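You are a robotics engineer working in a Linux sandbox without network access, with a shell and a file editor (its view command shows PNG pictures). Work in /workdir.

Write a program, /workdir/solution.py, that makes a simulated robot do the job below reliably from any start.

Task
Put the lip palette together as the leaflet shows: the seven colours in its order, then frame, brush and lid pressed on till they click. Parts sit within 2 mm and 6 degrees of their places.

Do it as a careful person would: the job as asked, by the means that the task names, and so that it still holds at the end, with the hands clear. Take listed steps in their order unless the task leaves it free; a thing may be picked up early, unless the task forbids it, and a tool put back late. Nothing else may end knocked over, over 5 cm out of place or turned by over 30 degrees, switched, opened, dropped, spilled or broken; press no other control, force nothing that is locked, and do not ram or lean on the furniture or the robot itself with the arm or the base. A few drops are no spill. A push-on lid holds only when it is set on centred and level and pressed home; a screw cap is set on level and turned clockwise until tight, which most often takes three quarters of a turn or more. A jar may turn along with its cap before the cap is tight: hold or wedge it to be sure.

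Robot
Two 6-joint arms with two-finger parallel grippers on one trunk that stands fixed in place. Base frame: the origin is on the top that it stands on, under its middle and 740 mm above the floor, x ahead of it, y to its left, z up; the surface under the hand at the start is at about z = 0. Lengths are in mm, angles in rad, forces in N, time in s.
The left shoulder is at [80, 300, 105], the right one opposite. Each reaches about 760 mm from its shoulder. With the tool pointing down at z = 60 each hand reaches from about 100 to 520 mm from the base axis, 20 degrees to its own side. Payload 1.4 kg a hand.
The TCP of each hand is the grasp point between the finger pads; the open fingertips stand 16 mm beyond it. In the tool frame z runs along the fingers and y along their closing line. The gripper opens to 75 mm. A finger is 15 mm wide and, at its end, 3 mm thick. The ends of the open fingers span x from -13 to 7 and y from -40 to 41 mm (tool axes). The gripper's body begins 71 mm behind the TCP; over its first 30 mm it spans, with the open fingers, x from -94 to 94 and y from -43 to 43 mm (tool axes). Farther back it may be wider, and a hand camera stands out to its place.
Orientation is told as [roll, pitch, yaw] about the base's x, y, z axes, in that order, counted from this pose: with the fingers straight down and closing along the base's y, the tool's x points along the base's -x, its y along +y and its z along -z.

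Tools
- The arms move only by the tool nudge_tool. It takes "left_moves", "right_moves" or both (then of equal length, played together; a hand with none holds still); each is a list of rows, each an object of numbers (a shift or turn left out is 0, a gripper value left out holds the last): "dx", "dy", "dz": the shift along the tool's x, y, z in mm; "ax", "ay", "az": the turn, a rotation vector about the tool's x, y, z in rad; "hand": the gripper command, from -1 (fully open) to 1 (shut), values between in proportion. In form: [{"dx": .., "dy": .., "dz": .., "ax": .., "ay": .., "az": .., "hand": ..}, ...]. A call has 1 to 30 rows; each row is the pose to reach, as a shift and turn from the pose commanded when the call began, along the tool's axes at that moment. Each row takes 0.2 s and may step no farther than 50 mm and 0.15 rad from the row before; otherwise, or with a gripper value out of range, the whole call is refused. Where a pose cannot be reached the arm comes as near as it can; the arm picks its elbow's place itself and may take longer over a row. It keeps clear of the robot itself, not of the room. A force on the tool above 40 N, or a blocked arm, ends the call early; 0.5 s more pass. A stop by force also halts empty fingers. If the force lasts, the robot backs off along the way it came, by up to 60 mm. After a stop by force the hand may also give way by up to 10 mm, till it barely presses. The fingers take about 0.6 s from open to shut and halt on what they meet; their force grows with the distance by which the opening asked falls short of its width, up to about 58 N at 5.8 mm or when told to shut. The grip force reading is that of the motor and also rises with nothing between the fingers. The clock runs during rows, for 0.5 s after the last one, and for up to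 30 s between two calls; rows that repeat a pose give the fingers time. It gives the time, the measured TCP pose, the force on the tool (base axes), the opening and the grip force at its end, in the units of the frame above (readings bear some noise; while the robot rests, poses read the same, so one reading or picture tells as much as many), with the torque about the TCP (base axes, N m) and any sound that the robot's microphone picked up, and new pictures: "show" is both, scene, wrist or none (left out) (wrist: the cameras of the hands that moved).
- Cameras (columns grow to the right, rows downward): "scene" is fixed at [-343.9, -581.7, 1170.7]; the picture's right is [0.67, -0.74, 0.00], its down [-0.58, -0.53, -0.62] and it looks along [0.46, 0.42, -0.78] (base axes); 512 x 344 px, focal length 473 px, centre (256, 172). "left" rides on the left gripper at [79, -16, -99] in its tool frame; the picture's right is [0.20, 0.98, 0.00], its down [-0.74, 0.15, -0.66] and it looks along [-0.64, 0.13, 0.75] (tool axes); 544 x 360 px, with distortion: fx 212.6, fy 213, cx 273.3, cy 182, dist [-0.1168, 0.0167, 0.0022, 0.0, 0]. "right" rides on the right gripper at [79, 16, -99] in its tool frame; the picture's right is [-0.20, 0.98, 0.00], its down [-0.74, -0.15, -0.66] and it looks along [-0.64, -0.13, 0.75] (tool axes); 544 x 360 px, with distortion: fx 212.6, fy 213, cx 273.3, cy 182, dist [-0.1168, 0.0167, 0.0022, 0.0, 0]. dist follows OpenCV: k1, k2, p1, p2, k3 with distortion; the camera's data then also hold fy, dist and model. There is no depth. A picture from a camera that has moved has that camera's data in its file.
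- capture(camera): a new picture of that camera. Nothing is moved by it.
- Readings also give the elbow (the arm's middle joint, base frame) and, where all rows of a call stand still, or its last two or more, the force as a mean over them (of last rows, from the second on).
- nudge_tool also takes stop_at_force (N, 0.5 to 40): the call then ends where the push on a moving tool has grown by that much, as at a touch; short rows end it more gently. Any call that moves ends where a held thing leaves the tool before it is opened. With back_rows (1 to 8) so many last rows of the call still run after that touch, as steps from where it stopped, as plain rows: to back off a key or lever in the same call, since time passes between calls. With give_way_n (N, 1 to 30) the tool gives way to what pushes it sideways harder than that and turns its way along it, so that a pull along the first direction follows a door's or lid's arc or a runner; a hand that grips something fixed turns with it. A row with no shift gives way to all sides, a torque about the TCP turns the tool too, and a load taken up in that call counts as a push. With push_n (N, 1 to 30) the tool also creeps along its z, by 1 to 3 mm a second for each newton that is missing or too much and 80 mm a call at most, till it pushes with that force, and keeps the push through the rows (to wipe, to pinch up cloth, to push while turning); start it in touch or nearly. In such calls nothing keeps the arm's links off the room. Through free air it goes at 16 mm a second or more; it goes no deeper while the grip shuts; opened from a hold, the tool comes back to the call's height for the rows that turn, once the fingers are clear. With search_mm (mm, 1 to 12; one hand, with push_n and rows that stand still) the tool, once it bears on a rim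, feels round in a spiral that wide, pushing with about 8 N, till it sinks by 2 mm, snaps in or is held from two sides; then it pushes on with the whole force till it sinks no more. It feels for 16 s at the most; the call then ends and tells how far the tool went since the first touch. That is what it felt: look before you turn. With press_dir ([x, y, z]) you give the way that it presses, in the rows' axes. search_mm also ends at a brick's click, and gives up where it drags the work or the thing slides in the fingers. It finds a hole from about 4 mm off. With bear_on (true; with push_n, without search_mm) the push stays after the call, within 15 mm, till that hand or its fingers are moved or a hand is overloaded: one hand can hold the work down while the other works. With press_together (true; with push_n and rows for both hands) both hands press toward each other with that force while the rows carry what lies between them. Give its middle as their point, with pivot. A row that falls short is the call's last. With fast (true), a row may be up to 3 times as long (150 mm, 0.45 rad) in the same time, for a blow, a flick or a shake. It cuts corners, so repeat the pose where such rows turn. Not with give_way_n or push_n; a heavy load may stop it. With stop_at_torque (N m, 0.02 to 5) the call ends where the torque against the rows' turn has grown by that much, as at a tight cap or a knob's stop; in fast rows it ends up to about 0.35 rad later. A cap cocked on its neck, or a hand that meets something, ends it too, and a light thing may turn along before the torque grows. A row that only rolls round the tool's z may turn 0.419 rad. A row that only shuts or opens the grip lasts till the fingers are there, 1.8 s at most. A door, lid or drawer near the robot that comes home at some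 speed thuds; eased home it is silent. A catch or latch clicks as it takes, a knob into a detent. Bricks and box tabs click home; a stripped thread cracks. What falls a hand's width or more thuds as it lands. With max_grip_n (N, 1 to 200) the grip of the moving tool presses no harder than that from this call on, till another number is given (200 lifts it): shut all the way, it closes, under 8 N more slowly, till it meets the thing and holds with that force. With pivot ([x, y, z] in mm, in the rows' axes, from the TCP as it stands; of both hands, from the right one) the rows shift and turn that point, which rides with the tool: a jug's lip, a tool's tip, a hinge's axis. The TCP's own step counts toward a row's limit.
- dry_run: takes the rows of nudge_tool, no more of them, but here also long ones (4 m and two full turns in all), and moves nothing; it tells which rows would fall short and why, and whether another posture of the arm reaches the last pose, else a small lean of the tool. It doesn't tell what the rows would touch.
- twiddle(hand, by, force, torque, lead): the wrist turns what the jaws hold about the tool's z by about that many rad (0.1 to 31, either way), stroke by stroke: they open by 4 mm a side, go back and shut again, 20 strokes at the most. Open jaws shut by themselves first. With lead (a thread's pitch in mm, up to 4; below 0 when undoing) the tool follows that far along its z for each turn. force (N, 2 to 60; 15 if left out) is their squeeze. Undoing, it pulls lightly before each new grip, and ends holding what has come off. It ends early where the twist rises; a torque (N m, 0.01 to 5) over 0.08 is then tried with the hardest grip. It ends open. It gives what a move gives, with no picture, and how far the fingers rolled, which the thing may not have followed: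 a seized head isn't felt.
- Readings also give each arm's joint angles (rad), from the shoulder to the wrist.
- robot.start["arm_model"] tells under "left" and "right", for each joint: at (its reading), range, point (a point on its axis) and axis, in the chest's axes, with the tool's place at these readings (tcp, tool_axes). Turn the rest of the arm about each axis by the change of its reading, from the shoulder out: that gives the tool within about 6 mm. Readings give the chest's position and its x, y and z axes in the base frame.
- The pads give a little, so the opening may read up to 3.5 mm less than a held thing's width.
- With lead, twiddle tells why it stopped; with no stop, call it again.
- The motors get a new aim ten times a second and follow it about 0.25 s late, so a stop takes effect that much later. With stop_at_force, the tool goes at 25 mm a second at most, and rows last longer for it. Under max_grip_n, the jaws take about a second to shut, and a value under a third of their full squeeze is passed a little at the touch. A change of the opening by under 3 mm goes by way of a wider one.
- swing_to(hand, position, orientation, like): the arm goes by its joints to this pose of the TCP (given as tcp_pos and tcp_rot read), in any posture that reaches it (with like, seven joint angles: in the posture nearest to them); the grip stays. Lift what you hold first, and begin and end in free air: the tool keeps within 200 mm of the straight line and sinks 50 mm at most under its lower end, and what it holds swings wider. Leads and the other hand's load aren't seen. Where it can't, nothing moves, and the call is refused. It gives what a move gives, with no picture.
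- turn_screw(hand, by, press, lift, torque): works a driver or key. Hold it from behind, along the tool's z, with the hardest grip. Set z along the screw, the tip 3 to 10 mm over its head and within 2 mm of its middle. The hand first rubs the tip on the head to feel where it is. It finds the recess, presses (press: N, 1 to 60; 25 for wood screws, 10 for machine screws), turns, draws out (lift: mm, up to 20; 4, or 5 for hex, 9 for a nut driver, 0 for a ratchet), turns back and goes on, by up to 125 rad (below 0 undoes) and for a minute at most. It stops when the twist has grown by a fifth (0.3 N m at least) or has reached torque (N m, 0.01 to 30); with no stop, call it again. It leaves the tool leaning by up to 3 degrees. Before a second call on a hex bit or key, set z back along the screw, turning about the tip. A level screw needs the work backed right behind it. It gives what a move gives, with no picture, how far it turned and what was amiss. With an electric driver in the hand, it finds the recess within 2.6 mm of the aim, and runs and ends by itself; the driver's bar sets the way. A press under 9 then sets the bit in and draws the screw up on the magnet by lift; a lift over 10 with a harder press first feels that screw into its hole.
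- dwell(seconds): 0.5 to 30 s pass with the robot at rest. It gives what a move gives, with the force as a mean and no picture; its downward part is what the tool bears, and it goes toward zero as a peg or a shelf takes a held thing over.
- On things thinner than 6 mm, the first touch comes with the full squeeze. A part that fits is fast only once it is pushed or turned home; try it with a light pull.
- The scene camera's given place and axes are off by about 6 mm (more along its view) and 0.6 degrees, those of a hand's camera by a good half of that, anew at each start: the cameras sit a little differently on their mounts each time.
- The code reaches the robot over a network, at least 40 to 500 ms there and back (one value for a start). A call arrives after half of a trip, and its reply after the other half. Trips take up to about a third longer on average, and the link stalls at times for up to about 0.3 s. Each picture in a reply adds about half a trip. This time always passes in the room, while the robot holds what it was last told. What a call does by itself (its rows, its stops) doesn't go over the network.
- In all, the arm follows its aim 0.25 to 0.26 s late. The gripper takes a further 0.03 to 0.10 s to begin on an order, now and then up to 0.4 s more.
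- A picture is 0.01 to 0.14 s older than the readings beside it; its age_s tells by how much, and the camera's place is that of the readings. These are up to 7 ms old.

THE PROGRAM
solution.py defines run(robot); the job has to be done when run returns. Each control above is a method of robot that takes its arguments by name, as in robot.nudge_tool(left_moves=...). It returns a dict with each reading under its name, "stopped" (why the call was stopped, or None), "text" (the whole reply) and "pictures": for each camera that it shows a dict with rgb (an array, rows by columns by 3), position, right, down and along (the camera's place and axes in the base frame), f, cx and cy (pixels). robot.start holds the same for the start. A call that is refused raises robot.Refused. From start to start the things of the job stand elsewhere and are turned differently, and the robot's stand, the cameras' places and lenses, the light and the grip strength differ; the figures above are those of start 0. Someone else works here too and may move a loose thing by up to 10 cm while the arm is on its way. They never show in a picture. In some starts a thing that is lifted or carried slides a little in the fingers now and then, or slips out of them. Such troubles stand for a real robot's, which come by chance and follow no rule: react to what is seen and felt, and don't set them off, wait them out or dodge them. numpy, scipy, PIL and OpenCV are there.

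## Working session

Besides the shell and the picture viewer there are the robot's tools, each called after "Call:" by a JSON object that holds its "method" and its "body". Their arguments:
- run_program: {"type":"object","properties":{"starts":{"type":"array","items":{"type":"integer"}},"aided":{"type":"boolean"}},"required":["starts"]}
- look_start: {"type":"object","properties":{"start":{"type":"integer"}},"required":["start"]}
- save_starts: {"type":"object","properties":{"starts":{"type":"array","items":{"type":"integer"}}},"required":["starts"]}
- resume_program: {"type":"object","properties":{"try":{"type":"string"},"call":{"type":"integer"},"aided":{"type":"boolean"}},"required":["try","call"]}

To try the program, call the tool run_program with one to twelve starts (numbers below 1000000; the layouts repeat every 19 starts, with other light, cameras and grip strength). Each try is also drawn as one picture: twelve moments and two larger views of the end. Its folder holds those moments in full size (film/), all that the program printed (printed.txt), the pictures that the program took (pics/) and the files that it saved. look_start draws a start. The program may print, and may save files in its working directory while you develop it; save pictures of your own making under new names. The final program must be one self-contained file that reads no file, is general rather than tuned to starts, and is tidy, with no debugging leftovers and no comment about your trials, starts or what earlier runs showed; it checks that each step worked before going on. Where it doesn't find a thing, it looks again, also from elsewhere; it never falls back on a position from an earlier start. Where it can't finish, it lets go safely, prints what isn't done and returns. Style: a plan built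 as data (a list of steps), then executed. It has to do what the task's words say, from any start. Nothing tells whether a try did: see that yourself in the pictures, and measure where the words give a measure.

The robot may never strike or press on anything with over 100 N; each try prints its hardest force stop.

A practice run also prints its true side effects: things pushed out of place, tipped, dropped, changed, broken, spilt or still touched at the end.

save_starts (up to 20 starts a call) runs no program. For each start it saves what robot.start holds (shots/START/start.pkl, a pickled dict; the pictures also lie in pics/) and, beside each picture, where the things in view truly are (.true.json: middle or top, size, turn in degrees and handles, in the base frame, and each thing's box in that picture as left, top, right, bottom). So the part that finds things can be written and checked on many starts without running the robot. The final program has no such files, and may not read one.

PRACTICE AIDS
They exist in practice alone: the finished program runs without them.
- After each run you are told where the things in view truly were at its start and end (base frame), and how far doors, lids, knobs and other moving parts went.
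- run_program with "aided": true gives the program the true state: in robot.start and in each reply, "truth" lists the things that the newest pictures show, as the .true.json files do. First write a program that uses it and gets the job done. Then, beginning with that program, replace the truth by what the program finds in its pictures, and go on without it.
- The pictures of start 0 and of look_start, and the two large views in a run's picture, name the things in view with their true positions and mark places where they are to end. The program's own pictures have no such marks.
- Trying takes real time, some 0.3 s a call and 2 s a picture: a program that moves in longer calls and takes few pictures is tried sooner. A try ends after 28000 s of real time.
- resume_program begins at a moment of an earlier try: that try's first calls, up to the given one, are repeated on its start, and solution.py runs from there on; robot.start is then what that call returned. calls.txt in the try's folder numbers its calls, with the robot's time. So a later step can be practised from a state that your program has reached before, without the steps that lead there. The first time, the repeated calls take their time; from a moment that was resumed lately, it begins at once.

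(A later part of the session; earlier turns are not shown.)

Call:
{"method": "run_program", "body": {"starts": [123,125,132,133,134,135,136,137], "aided": true}}

```text
start 123: the program ran to its end; ended at 2098 s after 608 calls; force stops 0; side effects: none; picture: runs/039_start123/film.png
truly, at the start (base frame, mm): palette case middle [177.0, 8.0, 5.0], turned -20.0 degrees; beige colour pan middle [150.0, 195.0, 7.0], turned 159.0 degrees; gold colour pan middle [273.0, 274.0, 12.0], turned -54.0 degrees; orange colour pan middle [385.0, 188.0, 12.0], turned -63.0 degrees; pink colour pan middle [372.0, 272.0, 12.0], turned -95.0 degrees; red colour pan middle [201.0, 361.0, 12.0], turned -136.0 degrees; purple colour pan middle [135.0, 460.0, 7.0], turned -76.0 degrees; brown colour pan middle [237.0, 129.0, 7.0], turned 147.0 degrees; palette frame middle [228.0, -218.0, 15.0], turned -96.0 degrees; lip brush middle [391.0, -234.0, 19.0], turned -96.0 degrees; clear palette lid middle [318.0, -227.0, 13.0], turned -96.0 degrees; refill tray middle [295.0, 285.0, 5.0], turned -90.0 degrees; cover tray middle [304.0, -225.0, 10.0], turned -96.0 degrees; palette leaflet middle [560.0, -27.0, 133.0], turned -93.0 degrees
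truly, at the end (base frame, mm): palette case middle [168.0, 3.0, 5.0], turned -19.0 degrees; beige colour pan middle [94.0, 36.0, 12.0], turned 161.0 degrees; gold colour pan middle [120.0, 27.0, 12.0], turned 160.0 degrees; orange colour pan middle [145.0, 18.0, 12.0], turned -19.0 degrees; pink colour pan middle [170.0, 9.0, 12.0], turned 161.0 degrees; red colour pan middle [197.0, 0.0, 14.0], turned 163.0 degrees; purple colour pan middle [222.0, -9.0, 12.0], turned 161.0 degrees; brown colour pan middle [266.0, 51.0, 7.0], turned 166.0 degrees; palette frame middle [237.0, 77.0, 17.0], turned -2.0 degrees; lip brush middle [391.0, -234.0, 19.0], turned -96.0 degrees; clear palette lid middle [318.0, -227.0, 13.0], turned -96.0 degrees; refill tray middle [295.0, 285.0, 5.0], turned -90.0 degrees; cover tray middle [304.0, -225.0, 10.0], turned -96.0 degrees
lay: the beige has been moved
lay: the case has been moved
lay: the case is not where it was
press_on: the case has been moved
press_on: the case is not where it was
press_on: the case is not where it was
press_on: the case is not where it was
press_on: the frame does not click home
press_on: the frame does not click home
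press_on: the case is not where it was
press_on: the case is not where it was
press_on: the case has been moved
Not done: ('press_on', 'frame')

start 125: the program ran to its end; ended at 770 s after 185 calls; force stops 0; side effects: none; picture: runs/039_start125/film.png
truly, at the start (base frame, mm): palette case middle [278.0, -66.0, 5.0], turned -112.0 degrees; beige colour pan middle [205.0, 188.0, 12.0], turned 0.0 degrees; gold colour pan middle [173.0, 127.0, 7.0], turned 173.0 degrees; orange colour pan middle [170.0, -144.0, 7.0], turned -109.0 degrees; pink colour pan middle [406.0, -133.0, 7.0], turned -69.0 degrees; red colour pan middle [180.0, 57.0, 7.0], turned 174.0 degrees; purple colour pan middle [385.0, 266.0, 12.0], turned 113.0 degrees; brown colour pan middle [257.0, 262.0, 12.0], turned -7.0 degrees; palette frame middle [231.0, -326.0, 15.0], turned -88.0 degrees; lip brush middle [394.0, -319.0, 19.0], turned -88.0 degrees; clear palette lid middle [320.0, -322.0, 13.0], turned -88.0 degrees; cover tray middle [306.0, -323.0, 10.0], turned -88.0 degrees; refill tray middle [295.0, 235.0, 5.0], turned -78.0 degrees; palette leaflet middle [550.0, -30.0, 133.0], turned -90.0 degrees
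truly, at the end (base frame, mm): palette case middle [278.0, -66.0, 5.0], turned -112.0 degrees; beige colour pan middle [313.0, 8.0, 12.0], turned -112.0 degrees; gold colour pan middle [303.0, -18.0, 12.0], turned 68.0 degrees; orange colour pan middle [293.0, -43.0, 12.0], turned -112.0 degrees; pink colour pan middle [283.0, -68.0, 12.0], turned -112.0 degrees; red colour pan middle [273.0, -93.0, 12.0], turned -112.0 degrees; purple colour pan middle [263.0, -118.0, 12.0], turned 68.0 degrees; brown colour pan middle [253.0, -143.0, 12.0], turned -112.0 degrees; palette frame middle [278.0, -66.0, 15.0], turned -112.0 degrees; lip brush middle [261.0, -59.0, 24.0], turned -112.0 degrees; clear palette lid middle [278.0, -66.0, 24.0], turned -112.0 degrees; cover tray middle [306.0, -323.0, 10.0], turned -88.0 degrees; refill tray middle [295.0, 235.0, 5.0], turned -78.0 degrees
lay: the red has been moved
press_on: the brush is not where it was
press_on: the brush is not where it was
The palette is put together.

start 132: the program ran to its end; ended at 668 s after 164 calls; force stops 0; side effects: none; picture: runs/039_start132/film.png
truly, at the start (base frame, mm): palette case middle [222.0, -88.0, 5.0], turned -13.0 degrees; beige colour pan middle [371.0, -3.0, 7.0], turned 59.0 degrees; gold colour pan middle [440.0, 67.0, 7.0], turned 35.0 degrees; pink colour pan middle [387.0, -67.0, 7.0], turned -88.0 degrees; red colour pan middle [369.0, 210.0, 12.0], turned 23.0 degrees; purple colour pan middle [425.0, 321.0, 12.0], turned -19.0 degrees; brown colour pan middle [266.0, 41.0, 7.0], turned -75.0 degrees; palette frame middle [276.0, -309.0, 15.0], turned -90.0 degrees; lip brush middle [440.0, -307.0, 19.0], turned -90.0 degrees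; clear palette lid middle [366.0, -308.0, 13.0], turned -90.0 degrees; cover tray middle [352.0, -308.0, 10.0], turned -90.0 degrees; refill tray middle [331.0, 233.0, 5.0], turned -92.0 degrees; palette leaflet middle [620.0, 93.0, 133.0], turned -88.0 degrees
truly, at the end (base frame, mm): palette case middle [221.0, -88.0, 5.0], turned -13.0 degrees; beige colour pan middle [144.0, -63.0, 12.0], turned -13.0 degrees; gold colour pan middle [171.0, -70.0, 12.0], turned -13.0 degrees; orange colour pan middle [197.0, -76.0, 12.0], turned 167.0 degrees; pink colour pan middle [223.0, -82.0, 12.0], turned 167.0 degrees; red colour pan middle [249.0, -88.0, 12.0], turned -14.0 degrees; purple colour pan middle [276.0, -94.0, 12.0], turned -13.0 degrees; brown colour pan middle [302.0, -101.0, 12.0], turned 166.0 degrees; palette frame middle [221.0, -88.0, 15.0], turned -13.0 degrees; lip brush middle [217.0, -105.0, 24.0], turned 166.0 degrees; clear palette lid middle [221.0, -88.0, 24.0], turned 167.0 degrees; cover tray middle [352.0, -308.0, 10.0], turned -90.0 degrees; refill tray middle [331.0, 233.0, 5.0], turned -92.0 degrees
The palette is put together.

start 133: the program ran to its end; ended at 727 s after 184 calls; force stops 0; side effects: none; picture: runs/039_start133/film.png
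truly, at the start (base frame, mm): palette case middle [209.0, -54.0, 5.0], turned -76.0 degrees; beige colour pan middle [297.0, 76.0, 7.0], turned -106.0 degrees; gold colour pan middle [376.0, 403.0, 7.0], turned -178.0 degrees; orange colour pan middle [173.0, 171.0, 7.0], turned 100.0 degrees; pink colour pan middle [247.0, 303.0, 12.0], turned -124.0 degrees; red colour pan middle [371.0, 328.0, 12.0], turned 93.0 degrees; purple colour pan middle [427.0, 168.0, 12.0], turned 134.0 degrees; brown colour pan middle [343.0, 185.0, 12.0], turned -1.0 degrees; palette frame middle [275.0, -318.0, 15.0], turned -96.0 degrees; lip brush middle [438.0, -334.0, 19.0], turned -96.0 degrees; clear palette lid middle [364.0, -327.0, 13.0], turned -96.0 degrees; cover tray middle [351.0, -325.0, 10.0], turned -96.0 degrees; refill tray middle [345.0, 235.0, 5.0], turned -90.0 degrees; palette leaflet middle [595.0, 39.0, 133.0], turned -89.0 degrees
truly, at the end (base frame, mm): palette case middle [209.0, -54.0, 5.0], turned -76.0 degrees; beige colour pan middle [194.0, 26.0, 12.0], turned -76.0 degrees; gold colour pan middle [201.0, 0.0, 12.0], turned 104.0 degrees; orange colour pan middle [208.0, -26.0, 12.0], turned 104.0 degrees; pink colour pan middle [214.0, -53.0, 12.0], turned 104.0 degrees; red colour pan middle [221.0, -79.0, 12.0], turned -76.0 degrees; purple colour pan middle [228.0, -105.0, 12.0], turned 104.0 degrees; brown colour pan middle [234.0, -131.0, 12.0], turned -76.0 degrees; palette frame middle [209.0, -54.0, 15.0], turned -76.0 degrees; lip brush middle [191.0, -58.0, 24.0], turned -76.0 degrees; clear palette lid middle [209.0, -54.0, 24.0], turned -76.0 degrees; cover tray middle [351.0, -325.0, 10.0], turned -96.0 degrees; refill tray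 middle [345.0, 235.0, 5.0], turned -90.0 degrees
press_on: the right arm did not get there: stopped in row 11 (right hand): the held thing left the tool; the commanded pose is now the measured one
The palette is put together.

start 134: the program ran to its end; ended at 710 s after 169 calls; force stops 0; side effects: none; picture: runs/039_start134/film.png
truly, at the start (base frame, mm): palette case middle [391.0, -25.0, 5.0], turned -104.0 degrees; beige colour pan middle [359.0, 150.0, 12.0], turned -37.0 degrees; gold colour pan middle [272.0, -20.0, 7.0], turned 116.0 degrees; orange colour pan middle [166.0, -55.0, 7.0], turned -167.0 degrees; pink colour pan middle [302.0, 162.0, 12.0], turned -109.0 degrees; red colour pan middle [160.0, 185.0, 7.0], turned -123.0 degrees; purple colour pan middle [278.0, 208.0, 12.0], turned 3.0 degrees; brown colour pan middle [166.0, 258.0, 7.0], turned 32.0 degrees; palette frame middle [275.0, -329.0, 15.0], turned -80.0 degrees; lip brush middle [436.0, -301.0, 19.0], turned -80.0 degrees; clear palette lid middle [363.0, -313.0, 13.0], turned -80.0 degrees; refill tray middle [354.0, 248.0, 5.0], turned -93.0 degrees; cover tray middle [350.0, -316.0, 10.0], turned -80.0 degrees; palette leaflet middle [609.0, -52.0, 133.0], turned -88.0 degrees
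truly, at the end (base frame, mm): palette case middle [391.0, -26.0, 5.0], turned -105.0 degrees; beige colour pan middle [416.0, 51.0, 12.0], turned 76.0 degrees; gold colour pan middle [409.0, 25.0, 12.0], turned 75.0 degrees; orange colour pan middle [403.0, -1.0, 12.0], turned 76.0 degrees; pink colour pan middle [396.0, -27.0, 12.0], turned 75.0 degrees; red colour pan middle [389.0, -53.0, 12.0], turned 76.0 degrees; purple colour pan middle [382.0, -80.0, 12.0], turned -104.0 degrees; brown colour pan middle [376.0, -106.0, 12.0], turned 75.0 degrees; palette frame middle [391.0, -26.0, 15.0], turned -105.0 degrees; lip brush middle [373.0, -21.0, 24.0], turned -104.0 degrees; clear palette lid middle [391.0, -26.0, 24.0], turned -105.0 degrees; cover tray middle [350.0, -316.0, 10.0], turned -80.0 degrees; refill tray middle [354.0, 248.0, 5.0], turned -93.0 degrees
lay: the beige has been moved
The palette is put together.

start 135: the program ran to its end; ended at 640 s after 151 calls; force stops 0; side effects: none; picture: runs/039_start135/film.png
truly, at the start (base frame, mm): palette case middle [375.0, 38.0, 5.0], turned 1.0 degrees; beige colour pan middle [136.0, 100.0, 7.0], turned -33.0 degrees; gold colour pan middle [351.0, 335.0, 12.0], turned 162.0 degrees; orange colour pan middle [411.0, 255.0, 12.0], turned 38.0 degrees; pink colour pan middle [255.0, 308.0, 12.0], turned 78.0 degrees; red colour pan middle [308.0, 202.0, 12.0], turned -178.0 degrees; purple colour pan middle [354.0, -37.0, 7.0], turned -140.0 degrees; brown colour pan middle [231.0, -46.0, 7.0], turned -48.0 degrees; palette frame middle [222.0, -123.0, 10.0], turned 178.0 degrees; lip brush middle [411.0, -306.0, 19.0], turned -73.0 degrees; clear palette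 lid middle [341.0, -328.0, 13.0], turned -73.0 degrees; refill tray middle [344.0, 240.0, 5.0], turned -86.0 degrees; cover tray middle [328.0, -332.0, 10.0], turned -73.0 degrees; palette leaflet middle [609.0, -60.0, 133.0], turned -93.0 degrees
truly, at the end (base frame, mm): beige colour pan middle [293.0, 41.0, 12.0], turned 1.0 degrees; gold colour pan middle [320.0, 42.0, 12.0], turned -179.0 degrees; orange colour pan middle [347.0, 43.0, 12.0], turned 1.0 degrees; pink colour pan middle [374.0, 43.0, 12.0], turned 1.0 degrees; red colour pan middle [402.0, 44.0, 12.0], turned -178.0 degrees; purple colour pan middle [429.0, 45.0, 12.0], turned -179.0 degrees; brown colour pan middle [456.0, 45.0, 12.0], turned 1.0 degrees; palette frame middle [375.0, 38.0, 15.0], turned 1.0 degrees; lip brush middle [375.0, 20.0, 24.0], turned 1.0 degrees; clear palette lid middle [375.0, 38.0, 24.0], turned 1.0 degrees; cover tray middle [328.0, -332.0, 10.0], turned -73.0 degrees; refill tray middle [344.0, 240.0, 5.0], turned -86.0 degrees
lay: the pink has been moved
The palette is put together.

start 136: the program ran to its end; ended at 659 s after 157 calls; force stops 0; side effects: none; picture: runs/039_start136/film.png
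truly, at the start (base frame, mm): palette case middle [315.0, 170.0, 5.0], turned -90.0 degrees; beige colour pan middle [380.0, 547.0, 12.0], turned 68.0 degrees; gold colour pan middle [249.0, 220.0, 7.0], turned -17.0 degrees; orange colour pan middle [462.0, 151.0, 7.0], turned 133.0 degrees; pink colour pan middle [331.0, 453.0, 12.0], turned 52.0 degrees; red colour pan middle [400.0, 255.0, 7.0], turned 46.0 degrees; purple colour pan middle [115.0, 447.0, 7.0], turned -149.0 degrees; brown colour pan middle [92.0, 527.0, 7.0], turned 77.0 degrees; palette frame middle [283.0, -83.0, 15.0], turned -90.0 degrees; lip brush middle [447.0, -82.0, 19.0], turned -90.0 degrees; clear palette lid middle [373.0, -82.0, 13.0], turned -90.0 degrees; refill tray middle [359.0, 447.0, 5.0], turned -95.0 degrees; cover tray middle [359.0, -82.0, 10.0], turned -90.0 degrees; palette leaflet middle [614.0, 126.0, 133.0], turned -91.0 degrees
truly, at the end (base frame, mm): palette case middle [314.0, 170.0, 5.0], turned -90.0 degrees; beige colour pan middle [320.0, 251.0, 12.0], turned -90.0 degrees; gold colour pan middle [320.0, 224.0, 12.0], turned 90.0 degrees; orange colour pan middle [320.0, 197.0, 12.0], turned 90.0 degrees; pink colour pan middle [320.0, 170.0, 12.0], turned -90.0 degrees; red colour pan middle [320.0, 143.0, 12.0], turned -90.0 degrees; purple colour pan middle [320.0, 116.0, 12.0], turned 90.0 degrees; brown colour pan middle [321.0, 89.0, 12.0], turned -90.0 degrees; palette frame middle [314.0, 170.0, 15.0], turned -90.0 degrees; lip brush middle [296.0, 170.0, 24.0], turned -90.0 degrees; clear palette lid middle [314.0, 170.0, 24.0], turned -90.0 degrees; refill tray middle [359.0, 447.0, 5.0], turned -95.0 degrees
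The palette is put together.

start 137: the program ran to its end; ended at 655 s after 162 calls; force stops 0; side effects: none; picture: runs/039_start137/film.png
truly, at the start (base frame, mm): palette case middle [315.0, 270.0, 5.0], turned -90.0 degrees; beige colour pan middle [395.0, 492.0, 12.0], turned 169.0 degrees; gold colour pan middle [159.0, 465.0, 7.0], turned 146.0 degrees; orange colour pan middle [189.0, 391.0, 7.0], turned 144.0 degrees; pink colour pan middle [392.0, 304.0, 7.0], turned 167.0 degrees; red colour pan middle [377.0, 377.0, 7.0], turned -22.0 degrees; purple colour pan middle [213.0, 679.0, 7.0], turned -54.0 degrees; brown colour pan middle [168.0, 334.0, 7.0], turned 172.0 degrees; palette frame middle [169.0, 152.0, 10.0], turned 41.0 degrees; lip brush middle [386.0, 13.0, 19.0], turned -76.0 degrees; clear palette lid middle [314.0, -4.0, 13.0], turned -76.0 degrees; refill tray middle [345.0, 535.0, 5.0], turned -90.0 degrees; cover tray middle [300.0, -7.0, 10.0], turned -76.0 degrees
truly, at the end (base frame, mm): palette case middle [315.0, 270.0, 5.0], turned -90.0 degrees; beige colour pan middle [321.0, 351.0, 12.0], turned 90.0 degrees; gold colour pan middle [321.0, 324.0, 12.0], turned -90.0 degrees; orange colour pan middle [321.0, 297.0, 12.0], turned -90.0 degrees; pink colour pan middle [321.0, 270.0, 12.0], turned 90.0 degrees; red colour pan middle [321.0, 243.0, 12.0], turned 90.0 degrees; purple colour pan middle [321.0, 216.0, 12.0], turned 90.0 degrees; brown colour pan middle [321.0, 189.0, 12.0], turned 90.0 degrees; palette frame middle [315.0, 270.0, 15.0], turned -90.0 degrees; lip brush middle [297.0, 270.0, 24.0], turned 90.0 degrees; clear palette lid middle [315.0, 270.0, 24.0], turned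 90.0 degrees; refill tray middle [345.0, 535.0, 5.0], turned -90.0 degrees; palette leaflet middle [586.0, 336.0, 133.0], turned -89.0 degrees
lay: the beige has been moved
The palette is put together.
```

```bash
cd /workdir; python3 sm.py 039_start123 | cut -c1-1500; python3 sm.py 039_start125 | cut -c1-900; python3 sm.py 039_start133 | cut -c1-900
```

```text
039_start123 [0] [1] 
  [2@19] lean0.24 ADOPT-beige@22 
    23 >> lay: the beige has been moved
    lean0.24 ADOPT-case@30 
    32 >> lay: the case has been moved
    -0.5 -0.5 [3] lean0.48 !cas@53 
    53 >> lay: the case is not where it was
    ADOPT-case@55 0.1 0.1 [4] lean0.12 -1.0 -1.0 [5] slid@82(0.6,0.6,0.) -0.5 -0.5 [6] lean0.12 ADOPT-case@96 !cas@97 -0.7 -0.7 [7] -1.0 -1.0 [8] ADOPT-case@119 !cas@120 1.6 1.6 ADOPT-case@124 
  [9@125] [10] lean0.12 ADOPT-frame@140 slid@157(0.4,1.2,-3.3) slid@163(0.3,1.5,-4.) slid@170(0.5,1.5,-4.5) slid@177(0.5,1.6,-4.9) ADOPT-case@183 slid@185(0.4,2.1,-4.4) !cas@185 
    185 >> press_on: the case has been moved
    slid@210(0.4,0.3,-2.8) slid@228(0.3,1.2,-3.3) !cas@238 
    238 >> press_on: the case is not where it was
    ADOPT-case@243 !cas@250 
    250 >> press_on: the case is not where it was
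    ADOPT-case@255 !cas@310 
    310 >> press_on: the case is not where it was
    ADOPT-case@315 relay@419 
    425 >> press_on: the frame does not click home
    slid@433(-0.2,-0.3,-0.3) relay@513 
    519 >> press_on: the frame does not click home
    slid@527(-0.1,-0.3,-0.3) !cas@532 
    532 >> press_on: the case is not where it was
    ADOPT-case@537 !cas@545 
    545 >> press_on: the case is not where it was
    ADOPT-case@550 ADOPT-case@598 !cas@600 
    600 >> press_on: the case has been moved
    relay@602 !cas@603 !cas@606 
    608 >> Not done: ('press_on', 'frame')
    end t3226
039_start125 [0] [1] 
  [2@19] -0.5 -0.5 [3] lean0.12 -0.4 -0.4 [4] -0.4 -0.4 [5] -0.5 -0.5 [6] ADOPT-red@76 
    77 >> lay: the red has been moved
    slid@83(0.6,0.6,0.1) -0.2 -0.2 [7] lean0.12 -0.7 -0.7 [8] lean0.24 -0.5 -0.5 
  [9@115] [10] snap@134/1 [11] 
    139 >> press_on: the brush is not where it was
    ADOPT-brush@142 
    146 >> press_on: the brush is not where it was
    ADOPT-brush@149 snap@164/2 [12] slid@176(-0.3,2.6,1.7) slid@177(0.1,-3.,-1.9) snap@180/7 [13] 
    185 >> The palette is put together.
    end t1166
039_start133 [0] [1] 
  [2@19] -0.3 -0.3 [3] 0.6 0.6 [4] 0.2 0.2 [5] slid@68(-0.9,-0.9,-0.) 1.0 0.6 [6] -0.5 -0.5 [7] lean0.12 -0.5 -0.5 [8] lean0.12 -0.7 -0.7 
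  [9@107] [10] snap@123/2 [11] slid@132(0.8,-0.2,-0.) snap@141/1 [12] STOP@151 
    151 >> press_on: the right arm did not get there: stopped in row 11 (right hand): the held thing left the tool; the commanded pose is now the me
    ADOPT-lid@156 relay@163 slid@174(0.1,-1.1,-0.4) snap@179/10 [13] 
    184 >> The palette is put together.
    end t1159
```

View /workdir/runs/039_start123/film.png

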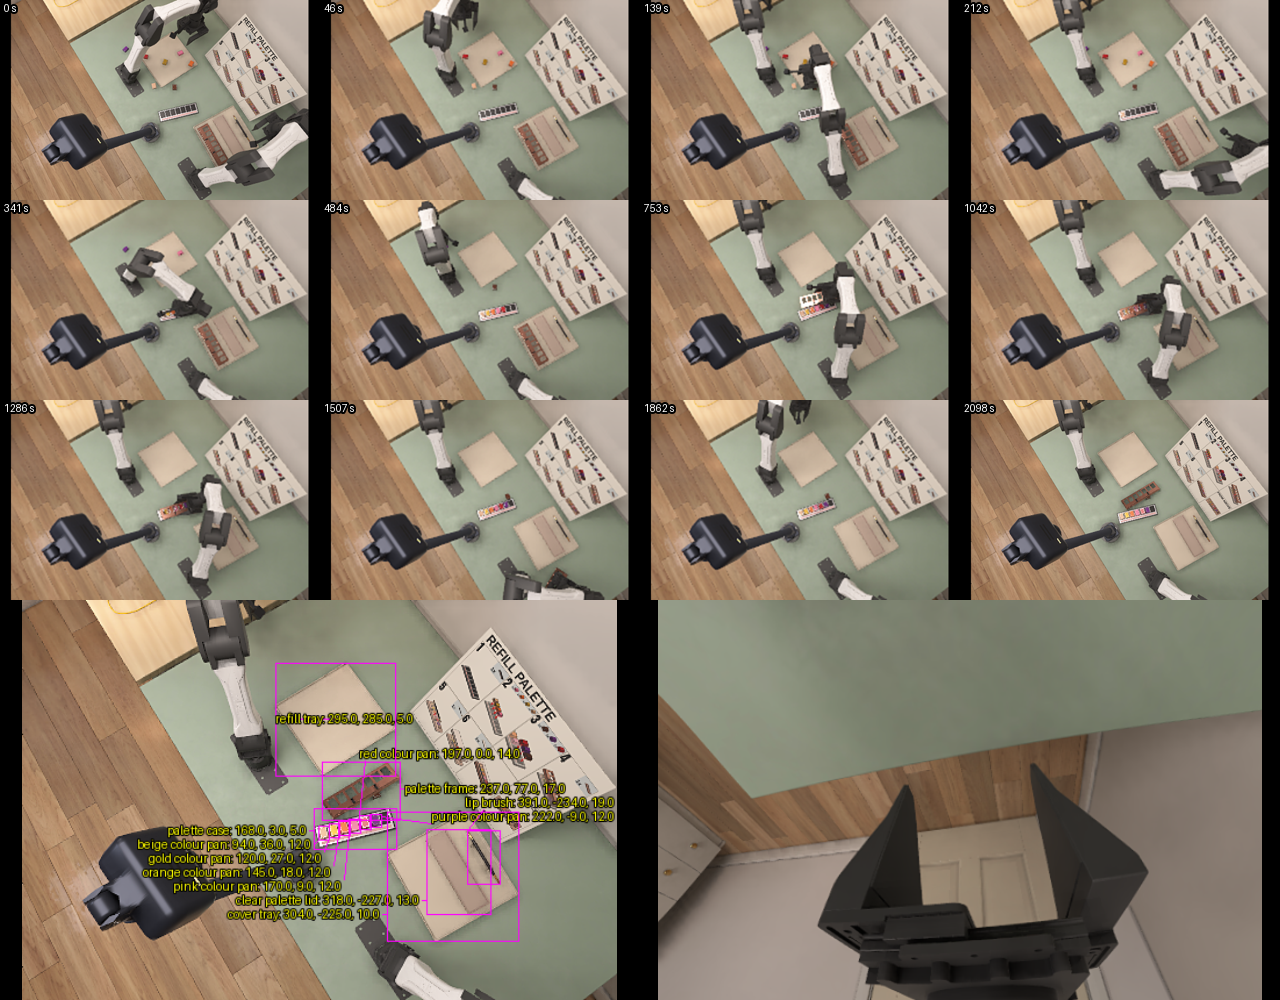

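```bash
cd /workdir && awk '/== step 0/,/== step 4/' runs/039_start123/out.txt | cut -c1-230
```

```text
== step 0 ('survey',) after call 0 t0 
1 r nu [ 397.6 -295.9  118.6] Fz-1 w75  
2 r sw [ 397.6 -295.9  118.6] Fz1 w75  
3 r nu [ 210.  -590.6  130. ] Fz0 w75  
4 l nu [398.5 296.4 109.8] Fz-0 w75  
5 l sw [398.5 296.4 109.8] Fz1 w75  
6 l nuP [330.7 280.  139.4] Fz-0 w75  
7 l nuP [329.3  89.7 129.6] Fz-0 w75  
8 l nuP [259.2  -9.7 129.8] Fz-1 w75  
9 l nuP [260.3 150.1 140. ] Fz0 w75  
10 l nuP [260.3 331.1 140. ] Fz-1 w75  
11 l nu [257.9 439.2 142.2] Fz-1 w75  
12 l nuP [260.  469.9 139.9] Fz0 w75  
13 l nuP [210.1 590.  129.4] Fz0 w75  
14 l nu [210.  591.1 129.9] Fz1 w75  
15 r nuP [ 330.8 -279.9  139.5] Fz0 w75  
16 r nuP [329.3 -89.9 130.1] Fz-0 w75  
17 r nuP [260.5   9.8 130.2] Fz-1 w75  
18 r nuP [ 259.5 -150.6  140.8] Fz-1 w75  
   ADOPT first tray v 19 q0.68 n46 m17 None -> [ 306.  -226.9   -0. ] 84.0 [304.0, -225.0, 10.0] -96.0
   ADOPT second tray v 6 q0.61 n36 m8 None -> [299.8 287.1  -0. ] 1.0 [295.0, 285.0, 5.0] -90.0
   ADOPT case v 8 q0.78 n238 m113 None -> [185.3   3.3  -0. ] -18.0 [177.0, 8.0, 5.0] -20.0
   ADOPT frame v 19 q0.64 n163 m55 None -> [ 220.7 -219.9    5.1] -94.0 [228.0, -218.0, 15.0] -96.0
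   ADOPT leaflet v 16 q0.67 n60 m22 None -> [450.4 -14.2   0. ] -91.0 [560.0, -27.0, 133.0] -93.0
   ADOPT brush v 0 q0.83 n60 m31 None -> [ 388.5 -232.1   16.9] 86.0 [391.0, -234.0, 19.0] -96.0
   ADOPT lid v 19 q0.71 n92 m37 None -> [ 313.8 -226.4    5. ] 86.0 [318.0, -227.0, 13.0] -96.0
   ADOPT purple v 12 q0.82 n54 m28 None -> [131.3 452.   -0. ] 105.0 [135.0, 460.0, 7.0] -76.0
   ADOPT red v 10 q0.82 n38 m20 None -> [199.1 355.5   5. ] 46.0 [201.0, 361.0, 12.0] -136.0
   ADOPT pink v 7 q0.88 n41 m23 None -> [372.7 269.    5. ] 86.0 [372.0, 272.0, 12.0] -95.0
   ADOPT gold v 10 q0.81 n47 m24 None -> [273.5 270.3   5. ] 128.0 [273.0, 274.0, 12.0] -54.0
   ADOPT orange v 9 q0.84 n54 m29 None -> [387.6 187.3   5. ] 119.0 [385.0, 188.0, 12.0] -63.0
   ADOPT brown v 10 q0.84 n48 m25 None -> [241.2 126.1  -0. ] -30.0 [237.0, 129.0, 7.0] 147.0
   ADOPT beige v 9 q0.79 n47 m23 None -> [152.8 187.3   0. ] -19.0 [150.0, 195.0, 7.0] 159.0
19 r nuP [ 260.3 -329.   139.5] Fz1 w75  cas:0.74/30 cas:0.58/183 !cas:0.33/32 cas:0.51/256 cas:0.43/155 !fra:0.33/37 !fra:0.62/62/c30 !lea:0.04/27 !lea:0.02/28 !bru:0.72/44/c30 !bru:0.68/21/c30 
== step 1 ('read_leaflet',) after call 19 t287 
== step 2 ('lay', 0) after call 19 t287 ['beige', 'gold', 'orange', 'pink', 'red', 'purple', 'brown']
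   ALLOWS right [157.  185.8  21.5] lean 0.24 (8,) True
   ALLOWS right [117.5  29.5  26.5] lean 0.24 (8,) True
   PICK beige right lean 0.24 o 45.0 at [ 4.4  0.  21.5]
22 r nu [299.8 -63.  128.4] Fz-1 w75  | T [150 195   0] 159 t0 d [ 2.8 -7.7  0. ] 1.9
   ADOPT beige v 23 q0.69 n38 m14 [152.9 186.2   0. ] -> [130.6 196.3  -0. ] -20.0 [150.0, 195.0, 7.0] 159.0
23 r nuP [167.  182.6  65.7] Fz-1 w75  cas:0.51/129/m9 !sec:0.34/49 !red:0.22/40/c85 !gol:0.33/22/c19 !bro:0.38/41/c27 !bei:0.32/38/c58 | T [150 195   0] 159 t0 d [-19.4   1.3  -0. ] 0.7
>> lay: the beige has been moved
   ALLOWS right [134.7 194.8  21.5] lean 0.24 (8,) True
   ALLOWS right [117.7  28.2  26.5] lean 0.24 (8,) True
   PICK beige right lean 0.24 o 45.0 at [ 4.4  0.  21.5]
26 r nuP [145.2 191.6  66.2] Fz-1 w75  cas:0.50/103 !sec:0.33/46 !red:0.20/40/c83 !bro:0.38/41/c27 bei:0.63/38 | T [150 195   0] 159 t0 d [-19.5   0.9   0. ] 1.0
27 r nuP [140.1 193.1  38.8] Fz0 w45  cas:0.53/138 !sec:0.11/25 !red:0.20/43/c85 !gol:0.24/33/c21 bei:0.72/47 | T [150 195   0] 159 t0 d [-19.7   0.7   0. ] 1.1
28 r nu [135.4 194.   20.4] Fz1 w45  | T [150 195   0] 159 t0 d [-19.7   0.7   0. ] 1.1
29 r nu [135.6 194.8  21.8] Fz0 w29  | T [150 197   3] 159 t0 d [-19.4  -0.4  -3. ] 1.0
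30 r nuP [140.4 192.8  44.3] Fz-1 w29  bei:0.53/62 cas:0.54/164 !sec:0.08/26 !red:0.16/43/c86 !gol:0.19/41/c21 | T [153 195  25] 159 t0 d [-18.   -0.2  -2.6] 1.0
   ALLOWS right [119.   26.9  26.9] lean 0.24 (0,) True
   ADOPT case v 32 q0.58 n131 m34 [188.8  -2.2  -0.1] -> [164.4   7.4   0.1] -19.0 [177.0, 8.0, 5.0] -20.0
32 r nuP [119.5  26.6  49.9] Fz-0 w29  bei:0.52/60 !sec:0.31/25 !bro:0.23/40/c24 cas:0.43/98 | T [127  31  29] 160 t0 inC [-54.9   4.5] z[29.0, 43.0] dC [ 1.4  0.2 -2.6] 0.1
>> lay: the case has been moved
33 r nu [120.6  27.4  48.3] Fz-1 w29  | T [127  31  29] 160 t0 inC [-54.9   4.5] z[29.0, 43.0] dC [ 1.4  0.5 -2.6] 0.1
34 r nu [125.5  26.5  80.2] Fz0 w29  | T [131  31  60] 160 t0 inC [-51.1   5.9] z[60.0, 74.0] dC [ 2.6 -0.2 -1.7] 0.1
   ALLOWS right [94.9 36.9 26.8] lean 0.24 (0,) True
36 r nuP [94.7 37.4 50. ] Fz-0 w29  bei:0.50/61 !sec:0.34/24 !bro:0.21/40/c23 cas:0.53/95 | T [102  42  31] 160 t0 inC [-82.1   6.3] z[31.0, 45.0] dC [ 0.6 -0.4 -3.4] 0.1
37 r nuP [95.4 37.2 34.8] Fz-0 w29  bei:0.54/58 !sec:0.36/23 !bro:0.21/40/c24 cas:0.51/74 | T [102  42  16] 160 t0 inC [-82.1   6.3] z[16.0, 30.0] dC [ 1.3 -0.2 -3.1] -0.0
38 r nu [95.7 37.1 26.1] Fz1 w29  OVER-0.5 OVER-0.5 | T [102  42   8] 160 t0 inC [-82.1   6.3] z[8.0, 22.0]
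39 r nu [95.4 37.3 26.2] Fz1 w42  | T [103  41   5] 160 t0 inC [-80.8   5.7] z[5.0, 19.0]
40 r nuP [95.4 37.2 53.1] Fz-0 w42  !sec:0.33/27 !bro:0.22/40/c23 cas:0.57/164 | T [103  41   5] 160 t0 inC [-80.8   5.7] z[5.0, 19.0]
== step 3 ('lay', 1) after call 40 t426 
41 r nu [ 414.6 -338.1  100.3] Fz-2 w42  | T [273 274   5] -54 t0 d [ 1.1 -6.1 -0. ] 2.1
42 r nu [ 209.9 -589.6  131. ] Fz-1 w42  | T [273 274   5] -54 t0 d [ 1.1 -6.1 -0. ] 2.1
   ALLOWS left [122.8  27.9  26.5] lean 0.48 (8,) True
   PICK gold left lean 0.48 o 45.0 at [ 7.8  0.  21.4]
44 l nu [254.6 292.2  71.1] Fz-1 w75  | T [273 274   5] -54 t0 d [ 1.1 -6.1 -0. ] 2.1
45 l nuP [255.6 293.1  71.9] Fz-1 w75  cas:0.48/162 gol:0.68/38/c15 | T [273 274   5] -54 t0 d [ 1.9 -5.3 -0. ] 2.4
46 l nuP [265.2 280.7  42. ] Fz-0 w45  cas:0.70/47 gol:0.62/38/c16 | T [273 274   5] -54 t0 d [ 2.3 -6.1 -0.1] 2.3
47 l nu [270.  273.7  25.6] Fz1 w45  | T [273 274   5] -54 t0 d [ 2.3 -6.1 -0.1] 2.3
48 l nu [270.6 274.   26. ] Fz-0 w29  | T [274 274   6] -54 t0 d [ 1.3 -6.1 -1.1] 2.2
49 l nuP [264.8 281.2  50.8] Fz1 w29  gol:0.59/56 cas:0.62/82 | T [268 281  30] -54 t0 d [ 1.6 -6.1 -0.4] 2.1
   ALLOWS left [120.6  27.4  26.1] lean 0.48 (0,) True
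51 l nu [164.2  32.3 110.6] Fz-1 w29  | T [150  46  89] 159 t4 inC [-38.4  26.5] z[89.0, 105.0] dC [25.1 -3.   0.1] 0.7
52 l nuP [120.5  27.6  50. ] Fz0 w29  gol:0.75/56 cas:0.44/108 | T [106  43  29] 160 t1 inC [-78.7   8.6] z[29.0, 43.0] dC [27.  -0.3 -0.2] -0.8
53 l nuP [116.9  28.5  38.5] Fz1 w29  gol:0.78/56 !cas:0.31/83 | T [101  43  19] 160 t1 inC [-83.4   6.9] z[19.0, 33.0] d [  8.2 -11.8  -1. ] 1.9
>> lay: the case is not where it was
54 l nu [116.9  29.   38.9] Fz1 w29  | T [101  43  19] 160 t1 inC [-83.4   6.9] z[19.0, 33.0] d [  8.5 -11.7  -1. ] 1.9
55 l nu [128.3  24.9  70.9] Fz-1 w29  | T [111  38  50] 161 t1 inC [-72.3   5.6] z[50.0, 64.0] d [  9.8 -10.7   0.1] 1.2
   ADOPT case v 56 q0.69 n161 m61 None -> [185.7  -0.9  -0.1] -18.0 [177.0, 8.0, 5.0] -20.0
56 l nuP [153.7  31.2 119.6] Fz-0 w29  | T [145  42  93] 107 t27 inC [-41.7  21. ] z[93.0, 115.0] dC [ 2.8 -3.3  4.8] 0.3
   ALLOWS left [143.5  19.4  25.9] lean 0.48 (0,) True
58 l nuP [143.9  18.9  48.6] Fz0 w29  gol:0.76/56 cas:0.66/103 | T [129  32  28] 160 t1 inC [-53.3   6.1] z[28.0, 42.0] dC [ 0.2  0.  -0.8] 0.3
59 l nuP [142.7  21.2  34.7] Fz-0 w29  gol:0.82/57 !fra:0.34/92 cas:0.66/83 | T [128  33  14] 160 t1 inC [-54.6   6.7] z[14.0, 28.0] dC [-0.  -0.4 -0.6] 0.1
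60 l nu [143.   20.5  26.2] Fz2 w29  OVER0.1 OVER0.1 | T [128  32   6] 160 t1 inC [-54.3   5.8] z[6.0, 20.0]
61 l nu [142.7  18.1  26.4] Fz1 w42  | T [128  32   5] 160 t0 inC [-54.3   5.8] z[5.0, 19.0]
62 l nuP [142.4  18.9  54.5] Fz0 w42  !fra:0.34/118 cas:0.63/140 | T [128  32   5] 160 t0 inC [-54.3   5.8] z[5.0, 19.0]
== step 4 ('lay', 2) after call 62 t556 
```

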